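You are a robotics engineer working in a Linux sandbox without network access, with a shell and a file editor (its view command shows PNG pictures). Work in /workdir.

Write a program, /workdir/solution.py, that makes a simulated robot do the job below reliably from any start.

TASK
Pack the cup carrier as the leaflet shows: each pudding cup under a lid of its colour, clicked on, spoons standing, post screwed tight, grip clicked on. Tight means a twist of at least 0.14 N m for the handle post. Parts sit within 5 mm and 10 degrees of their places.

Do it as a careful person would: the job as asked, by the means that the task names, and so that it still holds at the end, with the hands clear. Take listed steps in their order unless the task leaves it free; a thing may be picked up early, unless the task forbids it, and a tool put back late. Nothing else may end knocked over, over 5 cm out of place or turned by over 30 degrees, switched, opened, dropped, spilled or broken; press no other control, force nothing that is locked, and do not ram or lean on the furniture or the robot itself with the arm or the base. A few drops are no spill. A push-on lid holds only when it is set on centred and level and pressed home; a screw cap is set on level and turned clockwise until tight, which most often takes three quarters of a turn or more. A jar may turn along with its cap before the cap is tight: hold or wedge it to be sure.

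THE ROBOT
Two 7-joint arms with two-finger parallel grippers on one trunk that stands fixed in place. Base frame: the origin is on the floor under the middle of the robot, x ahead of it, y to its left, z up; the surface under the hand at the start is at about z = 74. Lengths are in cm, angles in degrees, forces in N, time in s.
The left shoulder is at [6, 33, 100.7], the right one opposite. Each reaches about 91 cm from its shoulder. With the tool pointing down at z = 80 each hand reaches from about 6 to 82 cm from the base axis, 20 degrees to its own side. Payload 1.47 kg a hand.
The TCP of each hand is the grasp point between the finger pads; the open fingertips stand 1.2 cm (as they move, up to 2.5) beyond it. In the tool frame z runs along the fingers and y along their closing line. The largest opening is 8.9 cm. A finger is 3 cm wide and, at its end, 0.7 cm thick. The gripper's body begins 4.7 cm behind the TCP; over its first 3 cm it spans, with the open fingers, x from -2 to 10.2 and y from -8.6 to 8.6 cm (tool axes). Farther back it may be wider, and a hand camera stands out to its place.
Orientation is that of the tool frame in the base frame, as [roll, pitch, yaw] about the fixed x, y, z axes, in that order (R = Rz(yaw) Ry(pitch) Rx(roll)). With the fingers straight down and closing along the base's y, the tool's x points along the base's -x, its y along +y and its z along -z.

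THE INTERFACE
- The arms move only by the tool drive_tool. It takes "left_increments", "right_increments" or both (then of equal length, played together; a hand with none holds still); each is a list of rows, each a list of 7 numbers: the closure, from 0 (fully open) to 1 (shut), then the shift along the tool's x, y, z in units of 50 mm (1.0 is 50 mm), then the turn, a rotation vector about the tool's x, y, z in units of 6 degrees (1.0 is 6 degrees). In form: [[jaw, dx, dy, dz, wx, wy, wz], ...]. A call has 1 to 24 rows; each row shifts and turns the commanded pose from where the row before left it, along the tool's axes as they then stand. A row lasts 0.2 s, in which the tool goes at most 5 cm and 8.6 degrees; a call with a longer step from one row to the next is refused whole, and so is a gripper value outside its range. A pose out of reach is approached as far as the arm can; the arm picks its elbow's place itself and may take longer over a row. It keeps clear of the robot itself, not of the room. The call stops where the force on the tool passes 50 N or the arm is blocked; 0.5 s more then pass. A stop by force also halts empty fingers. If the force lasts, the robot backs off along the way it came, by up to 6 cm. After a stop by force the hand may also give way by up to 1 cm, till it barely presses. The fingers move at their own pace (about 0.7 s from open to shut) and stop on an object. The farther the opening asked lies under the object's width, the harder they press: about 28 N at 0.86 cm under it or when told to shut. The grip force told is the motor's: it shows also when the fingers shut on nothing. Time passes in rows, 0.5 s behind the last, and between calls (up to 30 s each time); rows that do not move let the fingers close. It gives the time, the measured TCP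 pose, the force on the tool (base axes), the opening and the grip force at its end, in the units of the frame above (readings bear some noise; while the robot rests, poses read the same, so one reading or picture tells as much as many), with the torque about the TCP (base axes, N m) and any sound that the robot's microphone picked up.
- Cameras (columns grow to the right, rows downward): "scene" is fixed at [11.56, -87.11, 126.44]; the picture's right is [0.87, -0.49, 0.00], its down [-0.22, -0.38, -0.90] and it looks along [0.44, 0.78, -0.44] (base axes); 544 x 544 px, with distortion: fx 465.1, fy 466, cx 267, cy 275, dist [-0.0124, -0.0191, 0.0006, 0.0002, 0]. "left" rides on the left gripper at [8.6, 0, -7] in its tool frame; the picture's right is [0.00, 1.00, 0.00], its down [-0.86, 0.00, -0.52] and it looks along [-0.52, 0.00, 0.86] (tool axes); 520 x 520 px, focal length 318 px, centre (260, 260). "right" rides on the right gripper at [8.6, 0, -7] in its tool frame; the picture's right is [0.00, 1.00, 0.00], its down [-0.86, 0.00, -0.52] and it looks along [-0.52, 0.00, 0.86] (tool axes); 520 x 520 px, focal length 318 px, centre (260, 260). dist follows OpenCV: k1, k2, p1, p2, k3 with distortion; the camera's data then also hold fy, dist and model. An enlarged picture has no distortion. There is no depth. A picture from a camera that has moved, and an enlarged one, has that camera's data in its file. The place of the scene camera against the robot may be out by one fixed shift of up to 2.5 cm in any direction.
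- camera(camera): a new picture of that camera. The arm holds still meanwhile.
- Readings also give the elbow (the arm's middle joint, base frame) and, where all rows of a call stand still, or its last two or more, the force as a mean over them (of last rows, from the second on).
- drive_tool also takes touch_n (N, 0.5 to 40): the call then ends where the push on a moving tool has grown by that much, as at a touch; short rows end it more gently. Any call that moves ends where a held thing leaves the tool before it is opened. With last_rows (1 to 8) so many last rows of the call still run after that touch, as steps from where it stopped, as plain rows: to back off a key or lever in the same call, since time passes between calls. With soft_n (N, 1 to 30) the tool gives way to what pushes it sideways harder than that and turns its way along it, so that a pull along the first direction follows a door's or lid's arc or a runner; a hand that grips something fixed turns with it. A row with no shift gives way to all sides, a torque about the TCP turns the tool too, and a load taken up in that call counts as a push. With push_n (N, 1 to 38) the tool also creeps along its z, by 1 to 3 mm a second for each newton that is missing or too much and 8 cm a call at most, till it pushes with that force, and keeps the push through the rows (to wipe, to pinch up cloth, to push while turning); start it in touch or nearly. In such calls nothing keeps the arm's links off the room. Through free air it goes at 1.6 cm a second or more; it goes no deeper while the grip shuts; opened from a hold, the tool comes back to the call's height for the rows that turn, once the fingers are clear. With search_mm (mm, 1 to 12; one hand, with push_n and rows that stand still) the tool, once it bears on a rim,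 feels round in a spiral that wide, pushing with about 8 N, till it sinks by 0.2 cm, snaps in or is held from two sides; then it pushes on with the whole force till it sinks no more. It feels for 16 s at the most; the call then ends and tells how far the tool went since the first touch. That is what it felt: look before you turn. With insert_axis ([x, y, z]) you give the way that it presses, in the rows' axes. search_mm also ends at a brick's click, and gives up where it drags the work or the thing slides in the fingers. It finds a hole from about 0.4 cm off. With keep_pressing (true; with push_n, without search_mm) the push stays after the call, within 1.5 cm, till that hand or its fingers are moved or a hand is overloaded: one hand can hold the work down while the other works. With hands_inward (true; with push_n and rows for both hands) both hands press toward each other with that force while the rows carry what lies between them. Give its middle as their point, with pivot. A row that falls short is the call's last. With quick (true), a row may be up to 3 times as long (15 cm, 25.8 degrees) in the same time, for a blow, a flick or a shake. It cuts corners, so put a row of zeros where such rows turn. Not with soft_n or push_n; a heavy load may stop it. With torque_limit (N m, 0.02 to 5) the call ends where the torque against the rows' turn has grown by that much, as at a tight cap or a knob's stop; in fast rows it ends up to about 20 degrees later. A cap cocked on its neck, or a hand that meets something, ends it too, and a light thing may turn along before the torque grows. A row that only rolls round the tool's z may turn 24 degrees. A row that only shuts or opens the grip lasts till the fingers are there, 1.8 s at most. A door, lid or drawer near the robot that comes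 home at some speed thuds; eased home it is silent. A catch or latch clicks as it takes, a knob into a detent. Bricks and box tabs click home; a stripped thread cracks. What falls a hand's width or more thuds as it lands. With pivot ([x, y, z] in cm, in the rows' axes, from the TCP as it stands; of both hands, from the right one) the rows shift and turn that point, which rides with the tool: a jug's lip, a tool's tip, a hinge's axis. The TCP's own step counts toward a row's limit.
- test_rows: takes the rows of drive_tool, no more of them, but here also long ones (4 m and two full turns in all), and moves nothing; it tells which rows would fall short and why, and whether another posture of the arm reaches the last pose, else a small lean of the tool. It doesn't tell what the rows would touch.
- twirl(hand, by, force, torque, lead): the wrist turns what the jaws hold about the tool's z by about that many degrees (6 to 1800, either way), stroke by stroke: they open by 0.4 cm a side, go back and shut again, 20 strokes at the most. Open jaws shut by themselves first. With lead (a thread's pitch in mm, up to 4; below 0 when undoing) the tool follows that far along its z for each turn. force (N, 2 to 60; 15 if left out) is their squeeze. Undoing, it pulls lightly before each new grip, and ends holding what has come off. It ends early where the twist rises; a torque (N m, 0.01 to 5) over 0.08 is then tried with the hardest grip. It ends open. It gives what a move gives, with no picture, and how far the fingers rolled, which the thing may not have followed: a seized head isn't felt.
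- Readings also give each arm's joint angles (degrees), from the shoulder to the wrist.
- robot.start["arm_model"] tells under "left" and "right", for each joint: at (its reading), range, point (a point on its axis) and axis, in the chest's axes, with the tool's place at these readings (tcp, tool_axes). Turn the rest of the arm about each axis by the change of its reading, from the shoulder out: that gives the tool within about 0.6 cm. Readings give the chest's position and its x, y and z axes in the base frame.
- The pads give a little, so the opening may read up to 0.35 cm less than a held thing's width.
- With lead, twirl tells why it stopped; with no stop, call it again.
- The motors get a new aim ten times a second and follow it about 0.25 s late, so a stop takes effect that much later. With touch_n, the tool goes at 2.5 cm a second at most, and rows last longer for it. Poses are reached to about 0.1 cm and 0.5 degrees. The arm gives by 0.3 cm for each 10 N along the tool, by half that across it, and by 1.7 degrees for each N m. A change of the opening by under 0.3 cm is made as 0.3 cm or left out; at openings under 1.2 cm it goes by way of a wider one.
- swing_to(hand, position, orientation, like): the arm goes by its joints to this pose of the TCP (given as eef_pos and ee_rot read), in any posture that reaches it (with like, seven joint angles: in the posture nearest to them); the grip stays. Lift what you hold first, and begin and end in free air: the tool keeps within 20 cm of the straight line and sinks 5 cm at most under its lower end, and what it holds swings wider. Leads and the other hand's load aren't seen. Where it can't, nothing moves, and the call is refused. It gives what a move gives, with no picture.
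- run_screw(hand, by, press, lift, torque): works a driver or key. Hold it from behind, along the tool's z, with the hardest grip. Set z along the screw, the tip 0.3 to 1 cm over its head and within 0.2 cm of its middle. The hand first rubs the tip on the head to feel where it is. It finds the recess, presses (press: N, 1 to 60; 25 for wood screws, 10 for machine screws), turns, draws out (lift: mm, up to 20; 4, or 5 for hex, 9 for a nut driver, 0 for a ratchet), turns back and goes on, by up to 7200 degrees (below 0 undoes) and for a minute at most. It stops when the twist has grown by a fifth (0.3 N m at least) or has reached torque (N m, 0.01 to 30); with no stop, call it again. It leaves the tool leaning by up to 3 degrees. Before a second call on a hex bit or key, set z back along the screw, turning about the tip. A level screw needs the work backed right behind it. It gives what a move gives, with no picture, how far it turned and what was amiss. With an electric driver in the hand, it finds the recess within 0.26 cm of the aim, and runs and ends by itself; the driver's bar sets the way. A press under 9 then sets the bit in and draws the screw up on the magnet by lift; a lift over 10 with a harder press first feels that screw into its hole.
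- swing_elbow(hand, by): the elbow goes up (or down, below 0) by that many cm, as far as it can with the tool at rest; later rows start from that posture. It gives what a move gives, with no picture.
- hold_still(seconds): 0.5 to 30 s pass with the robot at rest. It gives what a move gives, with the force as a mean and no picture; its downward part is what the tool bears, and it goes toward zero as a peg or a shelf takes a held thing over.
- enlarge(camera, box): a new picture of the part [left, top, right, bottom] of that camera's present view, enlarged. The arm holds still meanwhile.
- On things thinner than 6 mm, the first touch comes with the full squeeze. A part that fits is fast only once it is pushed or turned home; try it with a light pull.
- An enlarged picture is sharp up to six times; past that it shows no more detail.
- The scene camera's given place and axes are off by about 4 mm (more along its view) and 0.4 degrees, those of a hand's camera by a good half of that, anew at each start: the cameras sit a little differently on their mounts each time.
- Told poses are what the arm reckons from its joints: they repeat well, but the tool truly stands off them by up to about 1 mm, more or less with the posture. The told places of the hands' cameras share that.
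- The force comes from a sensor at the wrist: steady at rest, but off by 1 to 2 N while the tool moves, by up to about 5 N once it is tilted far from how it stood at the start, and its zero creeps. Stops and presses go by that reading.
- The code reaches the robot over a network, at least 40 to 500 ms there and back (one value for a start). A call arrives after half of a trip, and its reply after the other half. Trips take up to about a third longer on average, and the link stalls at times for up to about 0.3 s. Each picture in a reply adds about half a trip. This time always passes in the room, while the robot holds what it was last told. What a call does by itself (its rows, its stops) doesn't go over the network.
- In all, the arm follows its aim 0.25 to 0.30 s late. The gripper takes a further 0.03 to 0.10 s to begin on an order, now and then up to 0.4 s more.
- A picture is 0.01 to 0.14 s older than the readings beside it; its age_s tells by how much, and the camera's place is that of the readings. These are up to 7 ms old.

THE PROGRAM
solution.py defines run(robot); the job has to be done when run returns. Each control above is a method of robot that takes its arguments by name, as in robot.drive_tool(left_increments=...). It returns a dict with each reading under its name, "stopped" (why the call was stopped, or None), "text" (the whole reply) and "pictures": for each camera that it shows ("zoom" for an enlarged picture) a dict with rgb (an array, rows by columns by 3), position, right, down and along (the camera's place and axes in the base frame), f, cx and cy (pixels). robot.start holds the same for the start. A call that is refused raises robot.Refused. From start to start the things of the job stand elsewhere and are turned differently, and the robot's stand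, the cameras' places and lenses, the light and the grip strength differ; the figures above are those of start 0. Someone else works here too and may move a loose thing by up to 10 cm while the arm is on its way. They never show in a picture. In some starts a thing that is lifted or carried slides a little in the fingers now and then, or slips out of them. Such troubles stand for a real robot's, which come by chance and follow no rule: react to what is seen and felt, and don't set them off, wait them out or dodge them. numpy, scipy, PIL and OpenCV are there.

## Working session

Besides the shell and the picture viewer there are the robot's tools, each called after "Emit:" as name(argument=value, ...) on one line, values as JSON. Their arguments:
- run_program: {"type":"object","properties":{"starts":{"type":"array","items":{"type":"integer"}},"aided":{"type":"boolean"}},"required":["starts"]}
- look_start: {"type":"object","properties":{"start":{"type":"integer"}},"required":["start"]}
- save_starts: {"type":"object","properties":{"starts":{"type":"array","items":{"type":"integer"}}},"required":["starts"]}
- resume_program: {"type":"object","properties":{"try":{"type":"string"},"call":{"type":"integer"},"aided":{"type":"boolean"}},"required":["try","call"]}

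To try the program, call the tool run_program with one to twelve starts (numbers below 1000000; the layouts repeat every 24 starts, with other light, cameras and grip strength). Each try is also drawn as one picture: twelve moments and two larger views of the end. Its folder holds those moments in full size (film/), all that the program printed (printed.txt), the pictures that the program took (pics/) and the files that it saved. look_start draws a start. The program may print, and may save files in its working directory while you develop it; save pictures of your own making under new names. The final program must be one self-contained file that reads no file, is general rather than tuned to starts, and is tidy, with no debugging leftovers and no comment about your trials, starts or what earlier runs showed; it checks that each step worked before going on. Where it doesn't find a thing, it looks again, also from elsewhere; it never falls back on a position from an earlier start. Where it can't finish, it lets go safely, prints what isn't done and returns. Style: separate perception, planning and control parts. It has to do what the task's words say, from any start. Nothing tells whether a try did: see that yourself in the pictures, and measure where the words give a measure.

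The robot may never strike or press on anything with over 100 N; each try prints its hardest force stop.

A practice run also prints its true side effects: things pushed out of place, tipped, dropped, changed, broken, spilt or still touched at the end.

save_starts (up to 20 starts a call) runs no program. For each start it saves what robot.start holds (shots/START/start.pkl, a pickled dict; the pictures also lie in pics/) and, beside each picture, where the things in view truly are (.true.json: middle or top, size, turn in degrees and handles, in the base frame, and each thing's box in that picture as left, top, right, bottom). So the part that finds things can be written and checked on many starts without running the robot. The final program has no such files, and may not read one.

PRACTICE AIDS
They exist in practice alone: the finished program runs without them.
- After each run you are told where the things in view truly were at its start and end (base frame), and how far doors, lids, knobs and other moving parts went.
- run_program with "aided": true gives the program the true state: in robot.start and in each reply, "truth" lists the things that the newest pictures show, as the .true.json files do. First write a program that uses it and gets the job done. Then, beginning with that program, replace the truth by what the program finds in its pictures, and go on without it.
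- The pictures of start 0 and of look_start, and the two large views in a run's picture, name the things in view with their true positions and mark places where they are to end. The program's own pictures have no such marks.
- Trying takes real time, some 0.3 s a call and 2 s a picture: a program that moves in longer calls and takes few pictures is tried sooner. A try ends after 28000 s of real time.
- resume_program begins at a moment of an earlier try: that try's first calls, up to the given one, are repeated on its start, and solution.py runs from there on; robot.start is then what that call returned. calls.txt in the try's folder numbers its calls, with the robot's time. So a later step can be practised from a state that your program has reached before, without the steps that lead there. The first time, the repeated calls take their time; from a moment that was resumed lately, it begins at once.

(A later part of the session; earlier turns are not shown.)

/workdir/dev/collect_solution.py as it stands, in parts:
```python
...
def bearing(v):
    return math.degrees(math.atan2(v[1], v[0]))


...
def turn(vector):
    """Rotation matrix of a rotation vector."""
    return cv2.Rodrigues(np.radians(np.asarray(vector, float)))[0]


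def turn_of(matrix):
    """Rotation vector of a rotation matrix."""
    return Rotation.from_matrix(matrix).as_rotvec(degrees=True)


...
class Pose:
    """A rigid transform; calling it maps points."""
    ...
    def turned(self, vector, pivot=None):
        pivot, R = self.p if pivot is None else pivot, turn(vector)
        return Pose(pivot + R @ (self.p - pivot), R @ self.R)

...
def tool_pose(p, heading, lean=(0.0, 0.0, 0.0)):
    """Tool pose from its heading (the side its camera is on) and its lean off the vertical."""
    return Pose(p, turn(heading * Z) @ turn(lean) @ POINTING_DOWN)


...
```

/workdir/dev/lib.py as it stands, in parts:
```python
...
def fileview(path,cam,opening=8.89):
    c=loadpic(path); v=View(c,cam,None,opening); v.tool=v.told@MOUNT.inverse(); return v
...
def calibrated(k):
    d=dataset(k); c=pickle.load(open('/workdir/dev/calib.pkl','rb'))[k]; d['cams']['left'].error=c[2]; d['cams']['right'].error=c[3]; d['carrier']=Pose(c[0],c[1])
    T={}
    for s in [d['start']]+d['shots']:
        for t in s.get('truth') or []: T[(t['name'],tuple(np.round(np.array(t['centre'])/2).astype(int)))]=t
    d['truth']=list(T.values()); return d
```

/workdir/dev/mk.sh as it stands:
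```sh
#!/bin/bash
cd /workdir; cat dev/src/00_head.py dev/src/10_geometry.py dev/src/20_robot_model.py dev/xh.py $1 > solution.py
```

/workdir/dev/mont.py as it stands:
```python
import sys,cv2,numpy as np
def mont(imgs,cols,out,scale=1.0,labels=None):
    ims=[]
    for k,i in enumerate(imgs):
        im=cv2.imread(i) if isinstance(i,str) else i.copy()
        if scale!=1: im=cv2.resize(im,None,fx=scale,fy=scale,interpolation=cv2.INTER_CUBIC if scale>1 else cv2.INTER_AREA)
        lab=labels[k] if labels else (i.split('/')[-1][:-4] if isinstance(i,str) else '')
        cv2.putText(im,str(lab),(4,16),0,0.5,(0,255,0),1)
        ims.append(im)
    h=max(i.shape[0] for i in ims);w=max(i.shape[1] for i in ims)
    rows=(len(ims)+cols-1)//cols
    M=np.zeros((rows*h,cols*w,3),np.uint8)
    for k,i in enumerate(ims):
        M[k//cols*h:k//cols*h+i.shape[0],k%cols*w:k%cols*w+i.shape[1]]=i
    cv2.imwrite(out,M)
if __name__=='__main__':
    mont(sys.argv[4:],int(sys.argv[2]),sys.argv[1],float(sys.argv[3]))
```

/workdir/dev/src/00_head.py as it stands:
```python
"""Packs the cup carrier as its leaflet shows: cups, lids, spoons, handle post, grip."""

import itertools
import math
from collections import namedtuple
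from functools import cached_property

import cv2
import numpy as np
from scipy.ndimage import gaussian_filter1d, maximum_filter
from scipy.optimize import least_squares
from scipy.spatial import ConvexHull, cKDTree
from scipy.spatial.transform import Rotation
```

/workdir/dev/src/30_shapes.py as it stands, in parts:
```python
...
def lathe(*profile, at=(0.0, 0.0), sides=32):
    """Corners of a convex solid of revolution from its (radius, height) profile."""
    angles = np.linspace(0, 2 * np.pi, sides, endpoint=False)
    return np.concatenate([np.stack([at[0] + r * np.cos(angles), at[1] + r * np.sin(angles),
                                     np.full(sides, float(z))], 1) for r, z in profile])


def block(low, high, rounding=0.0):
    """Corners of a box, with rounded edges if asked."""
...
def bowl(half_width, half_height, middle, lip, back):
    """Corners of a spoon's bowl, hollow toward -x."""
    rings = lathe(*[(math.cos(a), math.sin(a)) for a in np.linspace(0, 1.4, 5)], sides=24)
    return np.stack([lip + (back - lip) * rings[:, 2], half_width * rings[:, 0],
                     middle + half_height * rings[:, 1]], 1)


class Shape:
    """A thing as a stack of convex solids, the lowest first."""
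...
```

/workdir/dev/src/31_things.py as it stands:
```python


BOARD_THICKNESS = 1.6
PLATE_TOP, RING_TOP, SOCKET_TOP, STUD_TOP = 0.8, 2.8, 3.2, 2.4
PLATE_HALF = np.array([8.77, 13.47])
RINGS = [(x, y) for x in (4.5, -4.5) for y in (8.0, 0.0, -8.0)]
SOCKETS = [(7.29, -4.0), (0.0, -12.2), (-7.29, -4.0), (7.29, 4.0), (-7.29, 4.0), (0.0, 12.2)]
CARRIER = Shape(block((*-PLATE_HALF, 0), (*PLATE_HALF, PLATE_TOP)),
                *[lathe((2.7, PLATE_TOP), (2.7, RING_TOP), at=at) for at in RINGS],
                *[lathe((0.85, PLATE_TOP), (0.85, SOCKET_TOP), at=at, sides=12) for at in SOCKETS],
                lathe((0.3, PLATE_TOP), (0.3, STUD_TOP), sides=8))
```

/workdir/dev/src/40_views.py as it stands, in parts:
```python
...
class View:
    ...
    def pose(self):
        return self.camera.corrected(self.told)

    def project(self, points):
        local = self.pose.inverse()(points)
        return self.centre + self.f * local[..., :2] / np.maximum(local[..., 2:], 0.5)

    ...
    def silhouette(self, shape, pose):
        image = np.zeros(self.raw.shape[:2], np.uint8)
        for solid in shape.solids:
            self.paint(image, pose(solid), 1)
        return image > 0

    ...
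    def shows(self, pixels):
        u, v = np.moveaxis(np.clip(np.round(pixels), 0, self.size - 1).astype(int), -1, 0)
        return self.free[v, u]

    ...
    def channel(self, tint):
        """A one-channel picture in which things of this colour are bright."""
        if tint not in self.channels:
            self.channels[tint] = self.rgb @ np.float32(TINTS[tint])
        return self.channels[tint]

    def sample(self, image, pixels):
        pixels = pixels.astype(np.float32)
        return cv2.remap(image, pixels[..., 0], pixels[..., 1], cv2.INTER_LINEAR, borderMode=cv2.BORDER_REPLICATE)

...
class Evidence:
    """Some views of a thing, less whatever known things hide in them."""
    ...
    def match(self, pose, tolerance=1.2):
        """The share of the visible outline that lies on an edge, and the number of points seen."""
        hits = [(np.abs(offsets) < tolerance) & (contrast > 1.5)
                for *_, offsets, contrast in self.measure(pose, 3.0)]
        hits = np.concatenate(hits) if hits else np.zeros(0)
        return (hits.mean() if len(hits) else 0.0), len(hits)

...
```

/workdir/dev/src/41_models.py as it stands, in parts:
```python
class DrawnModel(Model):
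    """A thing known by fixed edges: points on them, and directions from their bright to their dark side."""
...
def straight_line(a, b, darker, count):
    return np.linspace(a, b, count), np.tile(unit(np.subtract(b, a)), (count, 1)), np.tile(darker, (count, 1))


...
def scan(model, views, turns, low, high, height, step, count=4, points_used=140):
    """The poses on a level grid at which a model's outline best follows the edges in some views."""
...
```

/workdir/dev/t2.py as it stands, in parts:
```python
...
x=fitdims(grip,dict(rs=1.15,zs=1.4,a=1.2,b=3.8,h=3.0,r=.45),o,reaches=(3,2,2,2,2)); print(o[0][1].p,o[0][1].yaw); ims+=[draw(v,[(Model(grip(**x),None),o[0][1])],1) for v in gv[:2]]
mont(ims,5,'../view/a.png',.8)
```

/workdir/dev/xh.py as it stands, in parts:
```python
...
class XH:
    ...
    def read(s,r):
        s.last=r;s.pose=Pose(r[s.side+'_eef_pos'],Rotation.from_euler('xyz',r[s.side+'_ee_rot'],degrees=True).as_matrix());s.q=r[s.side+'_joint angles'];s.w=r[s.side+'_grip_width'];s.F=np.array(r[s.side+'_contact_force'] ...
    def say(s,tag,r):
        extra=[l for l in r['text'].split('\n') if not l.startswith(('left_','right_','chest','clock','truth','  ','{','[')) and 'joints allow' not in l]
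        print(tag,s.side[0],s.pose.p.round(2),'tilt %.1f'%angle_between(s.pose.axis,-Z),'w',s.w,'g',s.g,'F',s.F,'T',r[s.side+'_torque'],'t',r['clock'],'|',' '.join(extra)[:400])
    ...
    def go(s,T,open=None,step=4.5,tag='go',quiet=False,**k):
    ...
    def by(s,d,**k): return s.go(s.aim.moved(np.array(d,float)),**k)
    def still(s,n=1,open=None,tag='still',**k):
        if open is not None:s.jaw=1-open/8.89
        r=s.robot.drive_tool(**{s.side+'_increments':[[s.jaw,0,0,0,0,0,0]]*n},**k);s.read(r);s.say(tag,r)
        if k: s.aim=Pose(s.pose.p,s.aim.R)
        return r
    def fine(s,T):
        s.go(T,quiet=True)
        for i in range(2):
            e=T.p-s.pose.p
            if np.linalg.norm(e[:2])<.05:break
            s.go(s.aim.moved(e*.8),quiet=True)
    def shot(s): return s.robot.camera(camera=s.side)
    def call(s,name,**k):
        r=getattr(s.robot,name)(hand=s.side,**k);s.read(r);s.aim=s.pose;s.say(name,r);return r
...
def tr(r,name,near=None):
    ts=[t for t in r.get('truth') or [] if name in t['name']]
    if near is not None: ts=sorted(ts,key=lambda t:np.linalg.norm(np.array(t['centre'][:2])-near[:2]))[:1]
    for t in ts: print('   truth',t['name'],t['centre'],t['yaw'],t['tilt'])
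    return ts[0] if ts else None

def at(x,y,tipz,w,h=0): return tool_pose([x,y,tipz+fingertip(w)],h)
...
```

View /workdir/view/a.png

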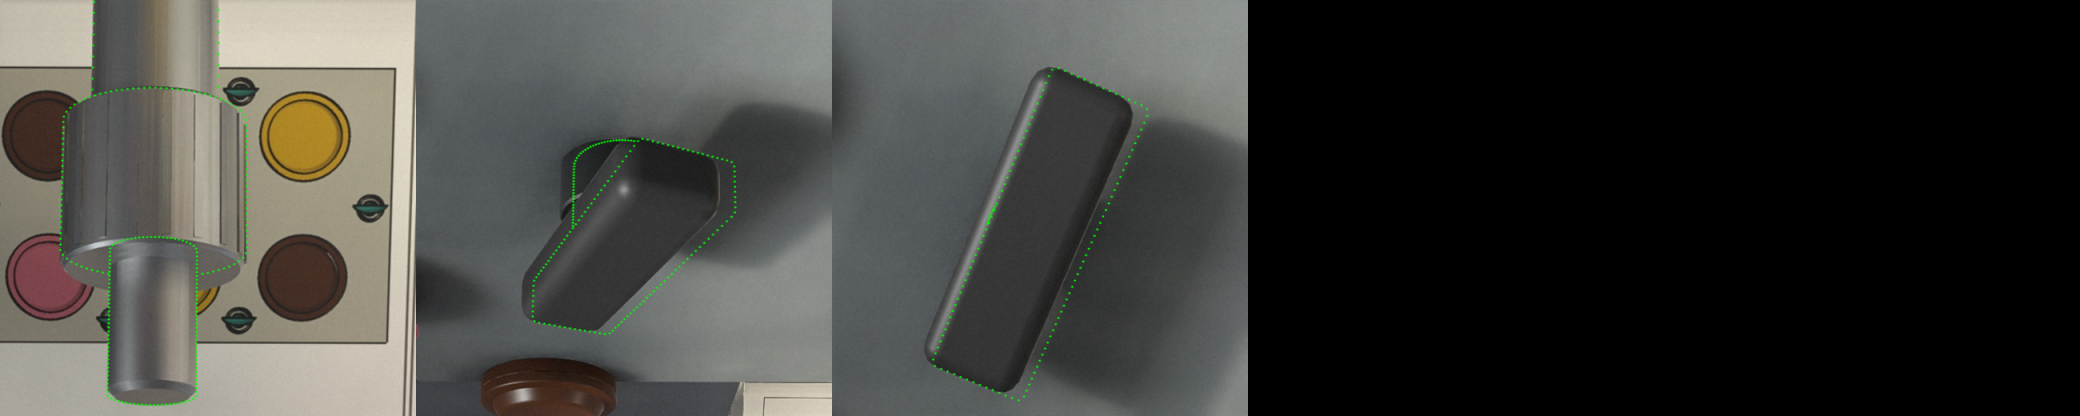

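```bash
cd /workdir; cat > dev/x4.py <<'E'
def run(robot):
    sys.stdout=open('log.txt','w')
    L=XH(robot,'left');R=XH(robot,'right')
    for (x,y),(u,v),h,w,tip in (((70,11.8),(61,4.2),-90,2.6,82.9),((70,20.4),(53.71,-4),0,3.2,84.2)):
        L.go(at(x,y,92,1,h),open=w,quiet=True); L.aim=L.pose; L.fine(at(x,y,87.5,1,h)); L.shot()
        L.by([0,0,tip-87.5],touch_n=4,quiet=True); L.still(1,open=0); L.shot()
        L.by([0,0,13],quiet=True); tr(L.shot(),'spoon',L.pose.p)
        L.go(at(u,v,tip+13,1,h),quiet=True); L.shot()
        L.fine(at(u+(0 if h else .25),v,tip+4,1,h)); tr(L.shot(),'spoon',L.pose.p)
        L.by([0,0,-3.6],touch_n=3,step=.3); tr(L.shot(),'spoon',L.pose.p)
        if not h: L.still(4,push_n=8,search_mm=5); tr(L.shot(),'spoon',L.pose.p)
        L.still(2,open=w); L.by([0,0,8],quiet=True); tr(L.shot(),'spoon',L.pose.p)
    L.go(tool_pose([38,45,104],0),quiet=True)
    R.go(at(70.05,-28.03,92,2.6,0),open=4.6,quiet=True); R.aim=R.pose; R.fine(at(70.05,-28.03,88,2.6,0)); R.shot()
    R.by([0,0,B+7.0-88],touch_n=4); R.still(1,open=0); R.shot()
    R.by([0,0,13]); R.shot(); R.go(at(61,-8,B+20,2.6,0),quiet=True); R.shot()
    R.fine(at(61,-8,B+7+3.2,2.6,0)); R.shot()
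    R.by([0,0,-3],touch_n=3,step=.2)
    R.still(4,push_n=8,search_mm=5); R.shot()
    for i in range(3):
        r=R.call('twirl',by=900,force=25,torque=.2,lead=1.0); R.shot()
        if 'twist' in r['text'] or 'torque' in r['text'].split('chest')[-1]: break
    print(r['text'][-900:])
    R.by([0,0,8])
E
dev/mk.sh dev/x4.py
```

```text
(no output)
```

Emit:
resume_program(try="011_start0", call=160, aided=true)

```text
start 0: the program ran to its end; ended at 421 s after 63 calls; force stops 0; side effects: cc post is still touched; picture: runs/012_start0/film.png
truly, at the start (base frame, cm): yellow pudding cup middle [49.9, 9.4, 78.1], turned -87.0 degrees; teal sundae spoon middle [70.0, 29.0, 81.1], turned -90.0 degrees; pink pudding cup middle [60.7, 13.2, 78.1], turned -120.0 degrees; teal sundae spoon middle [70.0, 24.7, 81.1], turned -90.0 degrees; brown pudding cup middle [44.0, 18.1, 78.1], turned -85.0 degrees; teal sundae spoon middle [70.0, 20.4, 81.1], turned -90.0 degrees; brown pudding cup middle [74.9, 30.6, 78.1], turned 15.0 degrees; teal sundae spoon middle [70.0, 16.1, 81.1], turned -90.0 degrees; yellow pudding cup middle [58.9, 24.3, 78.1], turned 56.0 degrees; teal sundae spoon middle [70.0, 11.8, 81.1], turned -90.0 degrees; pink pudding cup middle [45.0, -4.3, 78.1], turned 88.0 degrees; teal sundae spoon middle [70.0, 7.5, 81.1], turned -90.0 degrees; yellow cup lid middle [58.5, -26.5, 76.4], turned -90.0 degrees; pink cup lid middle [44.4, -35.7, 76.4], turned -67.0 degrees; brown cup lid middle [76.3, -42.4, 76.4], turned 27.0 degrees; brown cup lid middle [56.6, -48.6, 76.1], turned -178.0 degrees
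truly, at the end (base frame, cm): yellow pudding cup middle [47.2, 4.3, 78.1], turned -86.0 degrees; teal sundae spoon middle [70.0, 29.0, 81.1], turned -90.0 degrees; pink pudding cup middle [60.7, 13.2, 78.1], turned -120.0 degrees; teal sundae spoon middle [70.0, 24.7, 81.1], turned -90.0 degrees; brown pudding cup middle [56.1, -15.7, 85.2], turned -86.0 degrees; teal sundae spoon middle [54.1, -3.7, 88.3], turned -95.0 degrees; brown pudding cup middle [74.9, 30.6, 78.1], turned 15.0 degrees; teal sundae spoon middle [70.0, 16.1, 81.1], turned -90.0 degrees; yellow pudding cup middle [66.2, -0.4, 85.3], turned 52.0 degrees; teal sundae spoon middle [61.6, 4.2, 88.4], turned -94.0 degrees; pink pudding cup middle [56.6, -7.8, 85.2], turned 83.0 degrees; yellow cup lid middle [66.2, -0.4, 88.0], turned -94.0 degrees; pink cup lid middle [56.6, -7.8, 87.9], turned -70.0 degrees; brown cup lid middle [56.1, -15.7, 87.9], turned 29.0 degrees; brown cup lid middle [56.6, -48.7, 76.1], turned -178.0 degrees; yellow cup lid middle [46.7, -14.8, 76.4], turned 119.0 degrees
```

```bash
cd /workdir; d=$(ls -d runs/* | tail -1); echo $d; cat $d/log.txt | sed 's/; the commanded pose.*//; s/the force on the tool changed by as much as was asked/touch/' | grep -v '^\(left_\|right_\|chest\|clock\)' | cut -c1-520; tail -1 $d/calls.txt; ls $d/pics/*.png | xargs -n1 basename | tr '\n' ' '
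```

```text
runs/012_start0
still l [70.05 11.77 85.46] tilt 0.4 w 0.79 g 28.0 F [0.1 0.5 0.4] T [-0.07, 0.01, -0.01] t 214.9 | 
   truth teal sundae spoon [70.0, 11.9, 94.2] -90.0 0
   truth teal sundae spoon [61.1, 4.2, 85.1] -90.0 0
go l [61.08  4.19 86.26] tilt 0.4 w 0.79 g 28.0 F [0.3 0.2 0.7] T [-0.03, 0.03, 0.0] t 225.7 | stopped in row 12 (left hand): touch
   truth teal sundae spoon [61.1, 4.2, 81.9] -90.0 1
still l [61.08  4.19 86.25] tilt 0.3 w 2.55 g 0.1 F [0.1 0.3 0.5] T [-0.03, 0.03, -0.01] t 227.2 | 
   truth teal sundae spoon [61.2, 4.3, 82.0] -90.0 2
still l [70.02 20.45 86.68] tilt 0.1 w 2.16 g 28.3 F [0.3 0.3 0.7] T [-0.02, 0.04, -0.01] t 236.6 | 
   truth teal sundae spoon [70.1, 20.4, 94.1] -90.0 1
   truth teal sundae spoon [54.0, -4.0, 85.2] -90.0 1
go l [53.99 -4.02 87.5 ] tilt 0.1 w 2.16 g 28.0 F [0.1 0.4 0.3] T [-0.04, 0.0, -0.01] t 247.8 | stopped in row 12 (left hand): touch
   truth teal sundae spoon [53.9, -4.0, 82.0] -90.0 2
still l [53.29 -3.96 87.28] tilt 1.2 w 2.09 g 28.5 F [ 1.6 -3.8  7.1] T [-0.35, -0.04, -0.02] t 265.3 | the left tool went since the first touch: [-0.79, 0.06, -0.2]
   truth teal sundae spoon [53.5, -4.0, 82.0] -89.0 3
still l [53.28 -3.95 87.28] tilt 1.2 w 3.23 g 0.1 F [-0.1  0.1  0. ] T [0.0, 0.0, -0.01] t 267.2 | 
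   truth teal sundae spoon [53.5, -4.0, 82.0] -89.0 4
go r [ 70.02 -28.06  85.14] tilt 0.1 w 4.55 g 0.1 F [0.  0.1 0. ] T [-0.02, 0.0, 0.01] t 280.6 | 
still r [ 70.01 -28.06  85.13] tilt 0.1 w 2.49 g 28.4 F [ 0.1  0.  -0.2] T [0.01, 0.0, 0.0] t 281.9 | 
go r [ 69.97 -28.11  98.02] tilt 0.1 w 2.49 g 27.7 F [ 0.3  0.1 -1. ] T [-0.01, 0.04, 0.0] t 284.2 | 
go r [60.95 -7.99 86.44] tilt 0.1 w 2.49 g 27.7 F [ 1.4 -0.1 -1.7] T [0.04, 0.09, 0.0] t 292.7 | stopped in row 11 (right hand): touch
still r [61.07 -8.01 86.37] tilt 0.8 w 2.49 g 27.9 F [3.4 3.4 4.8] T [0.02, 0.12, 0.02] t 310.0 | the right tool went since the first touch: [0.1, -0.05, -0.06]
twirl r [60.98 -8.03 86.07] tilt 0.5 w 3.76 g 0.1 F [ 0.6 -0.3 -0.1] T [0.06, 0.11, 0.0] t 371.1 | fingers rolled: 900.0 strokes: 7
twirl r [61.04 -8.04 85.78] tilt 1.3 w 3.76 g 0.1 F [ 0.7 -0.4  0.4] T [0.07, 0.12, 0.0] t 419.4 | fingers rolled: 536.0 strokes: 6 stopped: the twist at the wrist rose to the torque asked for
fingers rolled: 536.0
strokes: 6
stopped: the twist at the wrist rose to the torque asked for
go r [60.94 -8.11 93.47] tilt 0.9 w 2.49 g 27.8 F [ 0.5 -0.3 -9.4] T [-0.01, 0.11, 0.02] t 420.7 | 
223 420.7 s drive_tool
196_left.png 199_left.png 202_left.png 204_left.png 208_left.png 210_left.png 214_left.png 217_left.png 220_left.png 222_left.png 225_left.png 228_left.png 230_left.png 233_left.png 236_left.png 240_right.png 244_right.png 246_right.png 248_right.png 251_right.png 255_right.png 258_right.png 261_right.png 
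```

```bash
cd /workdir; cat > dev/x5.py <<'E'
def run(robot):
    sys.stdout=open('log.txt','w')
    R=XH(robot,'right'); print(R.w,R.q)
    R.still(1,open=0); R.still(6,push_n=12,soft_n=3,keep_pressing=False)
    r=robot.drive_tool(right_increments=[[1,0,0,0,0,0,.25]]*20,torque_limit=.22,push_n=12); R.read(r); R.aim=R.pose; R.say('tighten',r); print(R.q)
    R.still(1,open=4.6); R.shot(); R.by([0,0,10]); R.aim=R.pose; R.shot()
    x,y=60.72,-39.6
    R.go(at(x,y,95,2.4,-23.4),open=4.4,quiet=True); R.aim=R.pose; R.fine(at(x,y,80,2.4,-23.4)); R.shot()
    R.by([0,0,B+1.2-80],touch_n=4); R.still(1,open=0); R.shot()
    R.by([0,0,16],quiet=True); R.go(at(61,-8,B+17,2.4,90),quiet=True); R.shot()
    R.fine(at(61,-8,B+1.2+13.2,2.4,90)); R.shot()
    R.by([0,0,-3.5],touch_n=3,step=.2); R.shot()
    for i in range(7): R.by([0,0,-.3],tag='deeper')
    R.still(2,open=4.4); R.by([0,0,7],quiet=True); R.aim=R.pose; R.shot()
    R.still(1,open=0); R.by([0,0,-6],touch_n=3,step=.3)
    R.still(8,push_n=36,soft_n=4); R.by([0,0,8]); R.shot()
    R.go(tool_pose([38,-45,104],0),quiet=True); robot.enlarge(camera='scene',box=[220,200,400,380])
E
dev/mk.sh dev/x5.py; cd dev; cat > t3.py <<'E'
from lib import *
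d=calibrated(0); R=d['cams']['right']
for n in ('251','255','258','261'):
    v=fileview('/workdir/runs/012_start0/pics/%s_right'%n,R,3.7); best=None
    for a in (0,-3,-6):
        E=Evidence(CARRIER_MODEL,[v]); p=E.fit(d['carrier'].turned(a*Z),[.5,.5,0,0,0,3],(10,8,6,4,3,2)); m=E.match(p)
        if best is None or m[0]>best[0][0]: best=(m,p)
    print(n,best[1].p,best[1].yaw,best[0])
E
python t3.py; tail -4 ../runs/012_start0/calls.txt
```

```text
251 [61.09 -8.01 75.6 ] -0.13189718624404564 (np.float64(0.6070686070686071), 481)
255 [61.17 -8.06 75.6 ] -3.9175801507071513 (np.float64(0.6347438752783965), 449)
258 [61.14 -8.09 75.6 ] -3.9415689908562808 (np.float64(0.6181818181818182), 440)
261 [61.14 -8.09 75.6 ] -4.072124862101077 (np.float64(0.5981524249422633), 433)
220 371.2 s camera
221 419.4 s twirl
222 419.5 s camera
223 420.7 s drive_tool
```

Emit:
resume_program(try="012_start0", call=221, aided=true)

```text
start 0: the program ran to its end; ended at 475 s after 40 calls; force stops 0; side effects: none; picture: runs/013_start0/film.png
truly, at the start (base frame, cm): yellow pudding cup middle [49.9, 9.4, 78.1], turned -87.0 degrees; teal sundae spoon middle [70.0, 29.0, 81.1], turned -90.0 degrees; pink pudding cup middle [60.7, 13.2, 78.1], turned -120.0 degrees; teal sundae spoon middle [70.0, 24.7, 81.1], turned -90.0 degrees; brown pudding cup middle [44.0, 18.1, 78.1], turned -85.0 degrees; teal sundae spoon middle [70.0, 20.4, 81.1], turned -90.0 degrees; brown pudding cup middle [74.9, 30.6, 78.1], turned 15.0 degrees; teal sundae spoon middle [70.0, 16.1, 81.1], turned -90.0 degrees; yellow pudding cup middle [58.9, 24.3, 78.1], turned 56.0 degrees; teal sundae spoon middle [70.0, 11.8, 81.1], turned -90.0 degrees; pink pudding cup middle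 [45.0, -4.3, 78.1], turned 88.0 degrees; teal sundae spoon middle [70.0, 7.5, 81.1], turned -90.0 degrees; yellow cup lid middle [58.5, -26.5, 76.4], turned -90.0 degrees; pink cup lid middle [44.4, -35.7, 76.4], turned -67.0 degrees; brown cup lid middle [76.3, -42.4, 76.4], turned 27.0 degrees; brown cup lid middle [56.6, -48.6, 76.1], turned -178.0 degrees
truly, at the end (base frame, cm): yellow pudding cup middle [47.2, 4.3, 78.1], turned -86.0 degrees; teal sundae spoon middle [70.0, 29.0, 81.1], turned -90.0 degrees; pink pudding cup middle [60.7, 13.2, 78.1], turned -120.0 degrees; teal sundae spoon middle [70.0, 24.7, 81.1], turned -90.0 degrees; brown pudding cup middle [56.1, -15.7, 78.9], turned -86.0 degrees; teal sundae spoon middle [54.1, -3.6, 81.9], turned -95.0 degrees; brown pudding cup middle [74.9, 30.6, 78.1], turned 15.0 degrees; teal sundae spoon middle [70.0, 16.1, 81.1], turned -90.0 degrees; teal sundae spoon middle [62.0, 4.1, 81.9], turned -94.0 degrees; pink pudding cup middle [56.6, -7.8, 78.9], turned 83.0 degrees; yellow cup lid middle [66.2, -0.4, 81.6], turned -94.0 degrees; pink cup lid middle [56.6, -7.8, 81.6], turned -70.0 degrees; brown cup lid middle [56.1, -15.7, 81.6], turned 29.0 degrees; brown cup lid middle [56.6, -48.7, 76.1], turned -178.0 degrees; yellow cup lid middle [46.7, -14.8, 76.4], turned 119.0 degrees; pink cup lid middle [67.0, -48.6, 76.1], turned -109.0 degrees
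```

```bash
cd /workdir; d=$(ls -d runs/* | tail -1); echo $d; cat $d/log.txt | sed 's/; the commanded pose.*//; s/the force on the tool changed by as much as was asked/touch/' | cut -c1-320; python dev/mont.py view/a.png 5 0.65 $(ls $d/pics/*.png | tail -10)
```

```text
runs/013_start0
3.76 [14.6, 31.6, 11.8, 92.9, -7.0, 55.0, -20.4]
still r [61.03 -8.04 85.78] tilt 1.3 w 2.49 g 27.7 F [ 0.7 -0.2  0.4] T [0.02, 0.1, -0.01] t 420.7 | 
still r [61.04 -8.04 85.77] tilt 1.4 w 2.49 g 27.7 F [-0.3 -0.8 10.1] T [0.06, 0.11, -0.03] t 422.6 | 
tighten r [61.14 -8.01 85.58] tilt 1.7 w 2.31 g 27.4 F [0.5 0.3 0.5] T [-0.01, 0.05, -0.04] t 427.4 | stopped in row 14 (right hand): the torque grew by the amount asked
[17.6, 31.3, 8.3, 93.5, -5.0, 53.9, -2.3]
still r [61.14 -8.   85.58] tilt 1.7 w 4.6 g 0.1 F [0.3 0.  0.4] T [-0.01, 0.05, 0.0] t 428.7 | 
go r [61.1  -7.93 95.55] tilt 1.7 w 4.6 g 0.1 F [ 0.5 -0.1 -0.3] T [0.02, 0.09, 0.01] t 430.2 | 
go r [ 60.74 -39.51  79.37] tilt 0.4 w 4.31 g 0.1 F [ 0.5 -0.1  0. ] T [0.02, 0.08, 0.01] t 438.5 | 
still r [ 60.72 -39.52  79.36] tilt 0.4 w 2.49 g 28.2 F [0.4 0.5 0.1] T [-0.06, 0.08, 0.01] t 439.8 | 
go r [61.07 -7.93 90.4 ] tilt 0.3 w 2.49 g 27.7 F [0.1 0.3 0.8] T [-0.02, 0.0, 0.0] t 452.6 | stopped in row 14 (right hand): touch
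deeper r [61.08 -7.94 90.38] tilt 0.4 w 2.49 g 27.3 F [-0.3  0.4  3.6] T [0.03, 0.04, 0.0] t 453.8 | 
deeper r [61.11 -7.92 90.37] tilt 0.4 w 2.49 g 27.6 F [-1.3 -0.2  7.8] T [-0.01, 0.15, 0.0] t 454.7 | 
deeper r [61.12 -7.89 90.36] tilt 0.4 w 2.49 g 27.3 F [-4.1 -1.5 12.7] T [-0.04, 0.22, 0.0] t 455.6 | 
deeper r [61.12 -7.89 90.38] tilt 0.4 w 2.49 g 27.5 F [-6.2 -2.6 16.7] T [-0.14, 0.29, 0.0] t 456.5 | 
deeper r [61.07 -7.91 90.27] tilt 0.3 w 2.49 g 27.7 F [-8.  -4.1 20. ] T [-0.03, 0.41, 0.02] t 457.4 | heard: snap
deeper r [61.08 -7.91 90.27] tilt 0.3 w 2.49 g 28.2 F [-9.7 -4.8 24.5] T [-0.1, 0.5, 0.01] t 458.3 | 
deeper r [61.08 -7.91 90.27] tilt 0.4 w 2.49 g 28.3 F [-11.9  -6.2  29.2] T [-0.11, 0.56, 0.01] t 459.2 | 
still r [61.07 -7.92 90.28] tilt 0.4 w 4.4 g 0.0 F [ 0.2 -0.1 -0.1] T [0.02, 0.04, 0.01] t 461.3 | 
still r [61.06 -7.94 95.28] tilt 0.1 w 0.0 g 22.4 F [ 0.4  0.1 -0.2] T [-0.01, 0.06, 0.0] t 464.0 | 
go r [61.08 -7.98 91.99] tilt 0.1 w 0.0 g 22.5 F [0.1 0.  0.3] T [-0.01, 0.05, 0.0] t 467.3 | stopped in row 13 (right hand): touch
still r [61.05 -7.97 91.97] tilt 1.2 w 0.0 g 21.4 F [-2.8 -1.5 34.7] T [-0.12, 0.15, 0.01] t 469.6 | 
go r [60.57 -8.24 97.09] tilt 0.9 w 0.0 g 22.1 F [ 0.4  0.4 -0.4] T [-0.05, 0.05, 0.01] t 470.7 | 
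```

View /workdir/view/a.png

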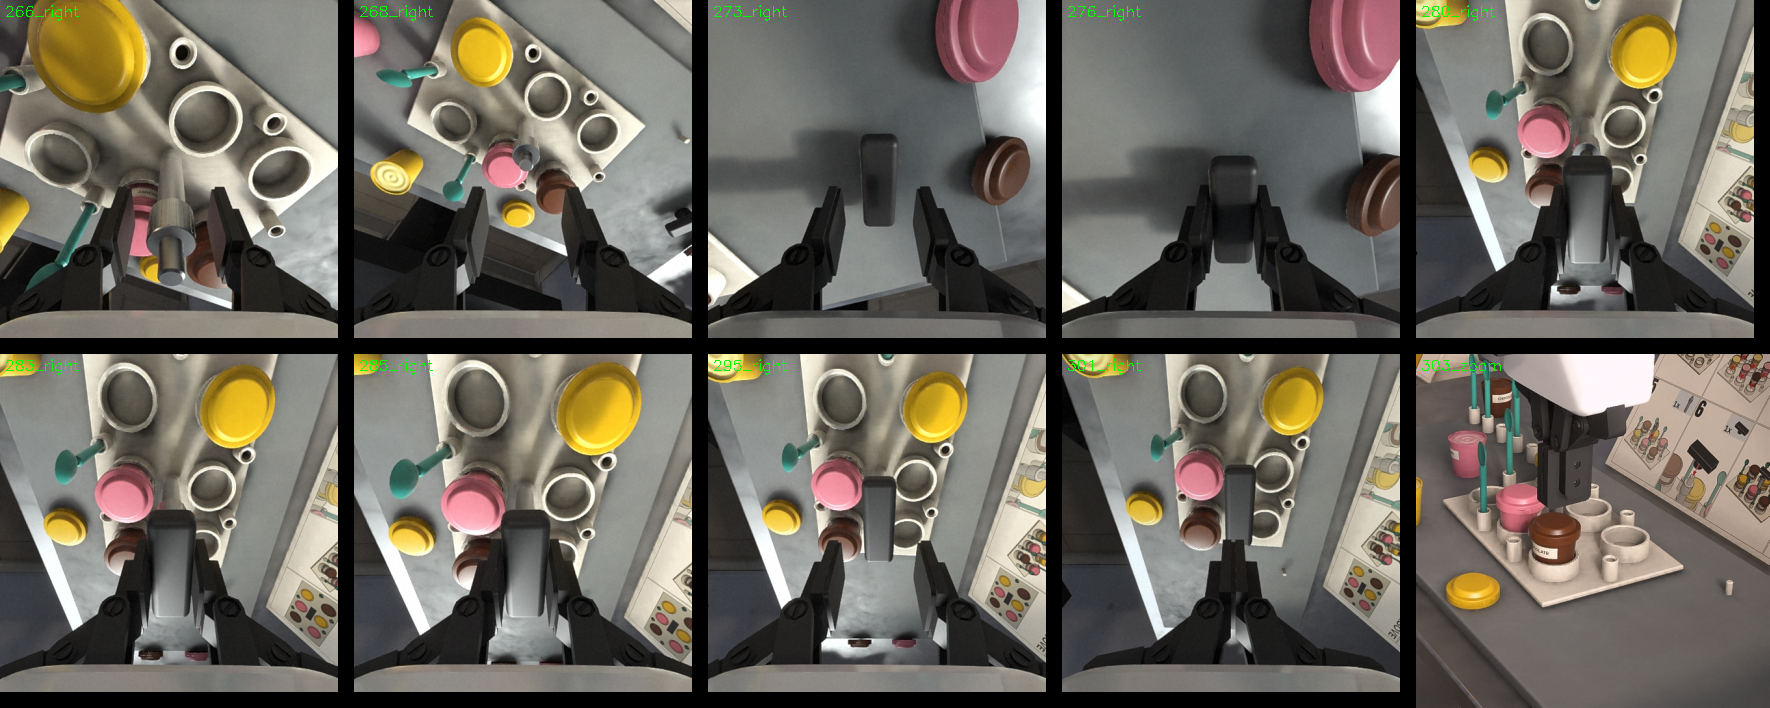

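```bash
cd /workdir/dev; cat >> src/31_things.py <<'E'
CUP = Shape(lathe((1.99, 0), (2.45, 4.85)), lathe((2.56, 4.85), (2.56, 5.02)))
LID = Shape(lathe((2.77, 0), (2.77, 1.08)), lathe((2.3, 1.08), (2.02, 1.58)))
SPOON = Shape(lathe((0.4, 0), (0.4, 8.1), sides=12), bowl(1.1, 1.6, 9.5, -0.15, 0.3))
POST = Shape(lathe((0.9, 0), (0.9, 7.7)), lathe((1.29, 7.7), (1.29, 9.65)), lathe((0.6, 9.65), (0.6, 11.62)))
GRIP = Shape(lathe((1.22, 0), (1.22, 1.4)), block((-1.25, -3.8, 1.4), (1.25, 3.8, 3.03), 0.45))
E
cat > t3.py <<'E'
from lib import *
from collections import defaultdict
st=defaultdict(list)
for k in (0,1,2,3,4,5,6,7,8,10,12,13):
    d=calibrated(k)
    for v in [d['views'][i] for i in (0,1,2,6,7,8)]:
        rgb=cv2.GaussianBlur(v.rgb,(0,0),1); l=rgb.mean(2); a=(rgb[...,0]-rgb[...,1])/l; b=((rgb[...,0]+rgb[...,1])/2-rgb[...,2])/l
        for t in d['truth']:
            if t['tilt']>2: continue
            sh={'cup':CUP,'lid':LID,'spoon':SPOON}[t['name'].split()[-1]]
            m=v.silhouette(sh,Pose(np.array(t['centre'])-sh.middle)); n=m.sum(); m=cv2.erode((m&v.free).astype('u1'),np.ones((3,3)))>0
            if m.sum()>.5*n and n>30: st[t['name']].append([np.median(np.degrees(np.arctan2(b[m],a[m]))%360 if 'teal' in t['name'] else np.degrees(np.arctan2(b[m],a[m]))),np.median(np.hypot(a[m],b[m])),np.median(l[m])])
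for n,x in st.items(): print(n,len(x),*[np.percentile(np.array(x)[:,i],[0,3,50,97,100]) for i in range(3)])
# leaflet: rectify on trial planes from two views
d=calibrated(0); V=d['views']
from scipy.optimize import least_squares
def lines(w,beta,z0,L=14):
    up=np.array([math.sin(math.radians(beta)),0,math.cos(math.radians(beta))]); o=z0*Z
    return [straight_line(o+w*Y*.97,o-w*Y*.97,-up,60),straight_line(o+w*Y+.5*up,o+w*Y+L*up,Y,30),straight_line(o-w*Y+.5*up,o-w*Y+L*up,-Y,30)]
sh=Shape(block((0,-1,0),(1,1,1)))
for k in (0,4,7):
    d=calibrated(k); S=[d['views'][i] for i in (0,1,2,6,7,8)]; C=d['carrier'].p; res=[]
    M=DrawnModel(sh,lines(24,25,0)); c=scan(M,S,[turn(a*Z) for a in range(-16,17,2)],C[:2]+(14,-18),C[:2]+(27,18),74,.8,1)[0]
    for w in np.arange(22,26.1,.25):
        for beta in (15,20,25,30):
            E=Evidence(DrawnModel(sh,lines(w,beta,0)),S); p=E.fit(c,[2,2,1,0,3,3],(12,8,5,3,2)); res.append((round(E.match(p)[0],2),w,beta,p.p-C,p.yaw,turn_of(p.R)))
    print(k,c.p-C,c.yaw,*sorted(res,key=lambda r:-r[0])[:2],sep='\n   ')
E
python t3.py
```

```text
yellow pudding cup 60 [ 71.44  73.43  76.8   87.89 100.71] [0.13 0.32 0.48 0.92 1.11] [ 74.68 123.45 145.5  170.33 183.42]
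teal sundae spoon 252 [192.49 196.75 200.3  203.54 204.66] [0.31 0.48 0.61 0.68 0.7 ] [ 64.29  67.23  79.27 118.25 131.69]
pink pudding cup 66 [15.94 17.43 23.17 25.55 26.6 ] [0.18 0.21 0.32 0.54 0.66] [ 68.38  89.24 144.37 196.56 224.33]
brown pudding cup 57 [40.66 41.71 43.53 44.94 46.24] [0.32 0.41 0.64 0.81 0.85] [35.65 39.85 49.06 70.81 80.62]
yellow cup lid 40 [70.43 70.97 73.84 92.4  94.38] [0.35 0.76 1.05 1.15 1.2 ] [ 74.27  85.56 127.21 166.41 204.9 ]
pink cup lid 16 [15.4  16.32 18.33 21.13 21.44] [0.45 0.46 0.58 0.63 0.63] [104.12 114.52 151.87 217.07 227.44]
brown cup lid 54 [34.67 37.81 43.28 46.07 46.2 ] [0.15 0.27 0.68 0.84 0.86] [ 37.81  40.27  62.71 100.16 108.02]
0
   [18.8 -7.6 -1.6]
   0.0
   (np.float64(0.8), np.float64(22.25), 20, array([18.45, -6.06, -0.96]), -0.8037516012264602, array([ 0.  ,  9.84, -0.8 ]))
   (np.float64(0.8), np.float64(22.25), 25, array([18.45, -6.06, -0.97]), -0.7824020707653844, array([ 0.  ,  4.92, -0.78]))
4
   [22.  -2.  -1.6]
   10.0
   (np.float64(0.84), np.float64(22.25), 25, array([21.56, -0.38, -1.3 ]), 9.644013277949588, array([0.55, 6.29, 9.63]))
   (np.float64(0.84), np.float64(22.25), 30, array([21.41, -0.48, -1.01]), 9.041418025121384, array([0.05, 0.61, 9.04]))
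7
   [22.  -0.4 -1.6]
   2.0
   (np.float64(0.75), np.float64(22.25), 20, array([21.41,  1.3 , -1.15]), 1.7438505995354425, array([0.17, 9.71, 1.74]))
   (np.float64(0.75), np.float64(22.5), 15, array([21.46,  1.06, -1.23]), 1.876103859694183, array([ 0.26, 14.67,  1.87]))
```

```bash
cd /workdir/dev; cat > t3.py <<'E'
from lib import *
def lines(w,L=14):
    up=Z
    return [straight_line(w*Y*.97,-w*Y*.97,-up,60),straight_line(w*Y+.5*up,w*Y+L*up,Y,30),straight_line(-w*Y+.5*up,-w*Y+L*up,-Y,30)]
sh=Shape(block((0,-1,0),(1,1,1))); ims=[]
for k in (0,4,7,13):
    d=calibrated(k); S=[d['views'][i] for i in (0,1,2,6,7,8)]; C=d['carrier'].p
    M=DrawnModel(sh,lines(22.25)); c=scan(M,S,[turn(a*Z)@turn(30*Y) for a in range(-16,17,2)],C[:2]+(14,-18),C[:2]+(27,18),74.4,.8,1)[0]
    E=Evidence(M,d['views']); p=E.fit(c,[2,2,1,0,3,3],(8,5,3,2,2),axes=turn(bearing(c.R[:,1])*Z-90*Z),pivot=c.p); print(k,p.p-C,p.tilt,E.match(p))
    a,b=np.meshgrid(np.arange(0,-24,-.05),np.arange(14,-1,-.05)); P=p(np.stack([0*a,a,b],-1))
    v=max(S,key=lambda v:v.shows(v.project(p([0,-16,12]))) - abs(v.project(p([0,-16,5]))[0]-260)/1000)
    im=v.sample(v.raw,v.project(P))[:,:,::-1].copy()
    for g in range(0,24,2): im[-12:,g*20]=(0,0,255); cv2.putText(im,str(g),(g*20+2,im.shape[0]-2),0,.35,(0,0,255))
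    for g in range(0,14,2): im[(14-g)*20-1,-40:]=(0,0,255); cv2.putText(im,str(g),(im.shape[1]-20,(14-g)*20-3),0,.35,(0,0,255))
    ims.append(im)
mont(ims,4,'../view/a.png',1)
for k in (0,1,2,3,4,5,6,7,8,10,12,13):
    d=calibrated(k); S=[d['views'][i] for i in (0,1,2,6,7,8)]; C=d['carrier']; out=[]
    for ax,sg,rng,half in ((0,1,(10,26),30),(0,-1,(10,26),30),(1,1,(20,55),11),(1,-1,(20,55),11)):
        offs=np.arange(*rng,.08); al=np.linspace(-half,half,120); P=np.zeros((len(offs),120,3)); P[...,ax]=sg*offs[:,None]; P[...,1-ax]=al
        G=[]
        for v in S:
            px=v.project(C(P)); g=gaussian_filter1d(np.log(v.sample(v.channel('white'),px)),1.5,axis=0,order=1); G.append(np.where(v.shows(px),g,np.nan))
        G=np.concatenate(G,1); s=np.nan_to_num(np.nanmedian(np.abs(G),1)); s/=np.median(s)
        pk=[i for i in np.argsort(-s) if s[i]==s[max(0,i-6):i+7].max()][:3]; out.append(' '.join('%.1f:%.0f'%(offs[i],s[i]) for i in sorted(pk)))
    print(k,' | '.join(out))
E
python t3.py 2>&1 | grep -v -i warn
```

```text
0 [18.52 -6.05 -1.12] 28.981687162162313 (np.float64(0.8507670850767085), 717)
4 [21.38 -0.49 -0.99] 30.541764467153484 (np.float64(0.8402366863905325), 676)
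7 [21.42  1.29 -1.14] 28.703844166310592 (np.float64(0.7007299270072993), 685)
13 [19.97 10.71 -1.01] 29.48212063523978 (np.float64(0.8175287356321839), 696)
0 15.4:16 18.1:16 23.9:2 | 17.4:6 20.6:41 23.4:4 | 23.2:2 39.8:25 42.1:2 | 37.0:2 37.7:3 39.8:14
1 15.4:11 16.2:15 17.0:4 | 17.4:4 20.6:31 23.3:5 | 29.3:2 38.3:2 39.8:26 | 33.4:2 39.9:13 41.0:3
2 15.3:7 18.8:3 24.0:2 | 17.4:6 20.6:37 23.3:5 | 24.8:2 25.4:2 40.0:30 | 37.7:2 39.9:13 40.8:3
3 15.3:13 18.9:23 19.6:4 | 17.4:6 20.6:67 23.2:4 | 29.0:2 34.3:2 39.8:28 | 22.4:3 39.9:28 40.6:4
4 10.2:1 15.3:6 21.8:2 | 17.4:6 20.6:38 23.4:4 | 24.7:1 28.5:2 39.9:24 | 39.9:14 41.3:4 43.8:2
5 15.4:5 17.5:3 22.5:2 | 17.4:7 20.6:37 23.4:5 | 25.0:2 29.1:3 40.0:22 | 22.2:2 27.9:1 39.8:18
6 10.3:2 15.3:10 21.8:2 | 17.4:4 20.6:41 23.5:4 | 22.7:2 23.3:2 39.9:14 | 23.0:2 39.9:37 40.7:5
7 15.4:10 21.1:4 25.4:2 | 17.4:6 20.6:36 23.4:5 | 25.9:1 28.9:1 39.8:15 | 25.5:2 39.8:34 40.7:2
8 15.3:4 18.6:3 24.8:2 | 17.4:4 20.6:21 23.2:3 | 32.4:2 33.4:2 39.9:12 | 32.5:2 37.8:2 39.8:24
10 15.3:7 17.9:4 23.9:1 | 17.3:5 20.6:41 23.3:4 | 28.6:2 29.3:2 39.9:20 | 24.1:2 39.8:51 40.8:3
12 15.4:9 18.5:3 25.0:2 | 17.4:4 20.6:39 23.3:5 | 36.2:2 39.0:2 39.9:20 | 20.8:2 39.9:20 40.7:6
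13 15.6:6 19.2:6 25.4:2 | 17.4:8 20.6:44 23.3:7 | 33.4:2 39.9:30 40.9:4 | 24.3:2 39.9:39 40.7:14
```

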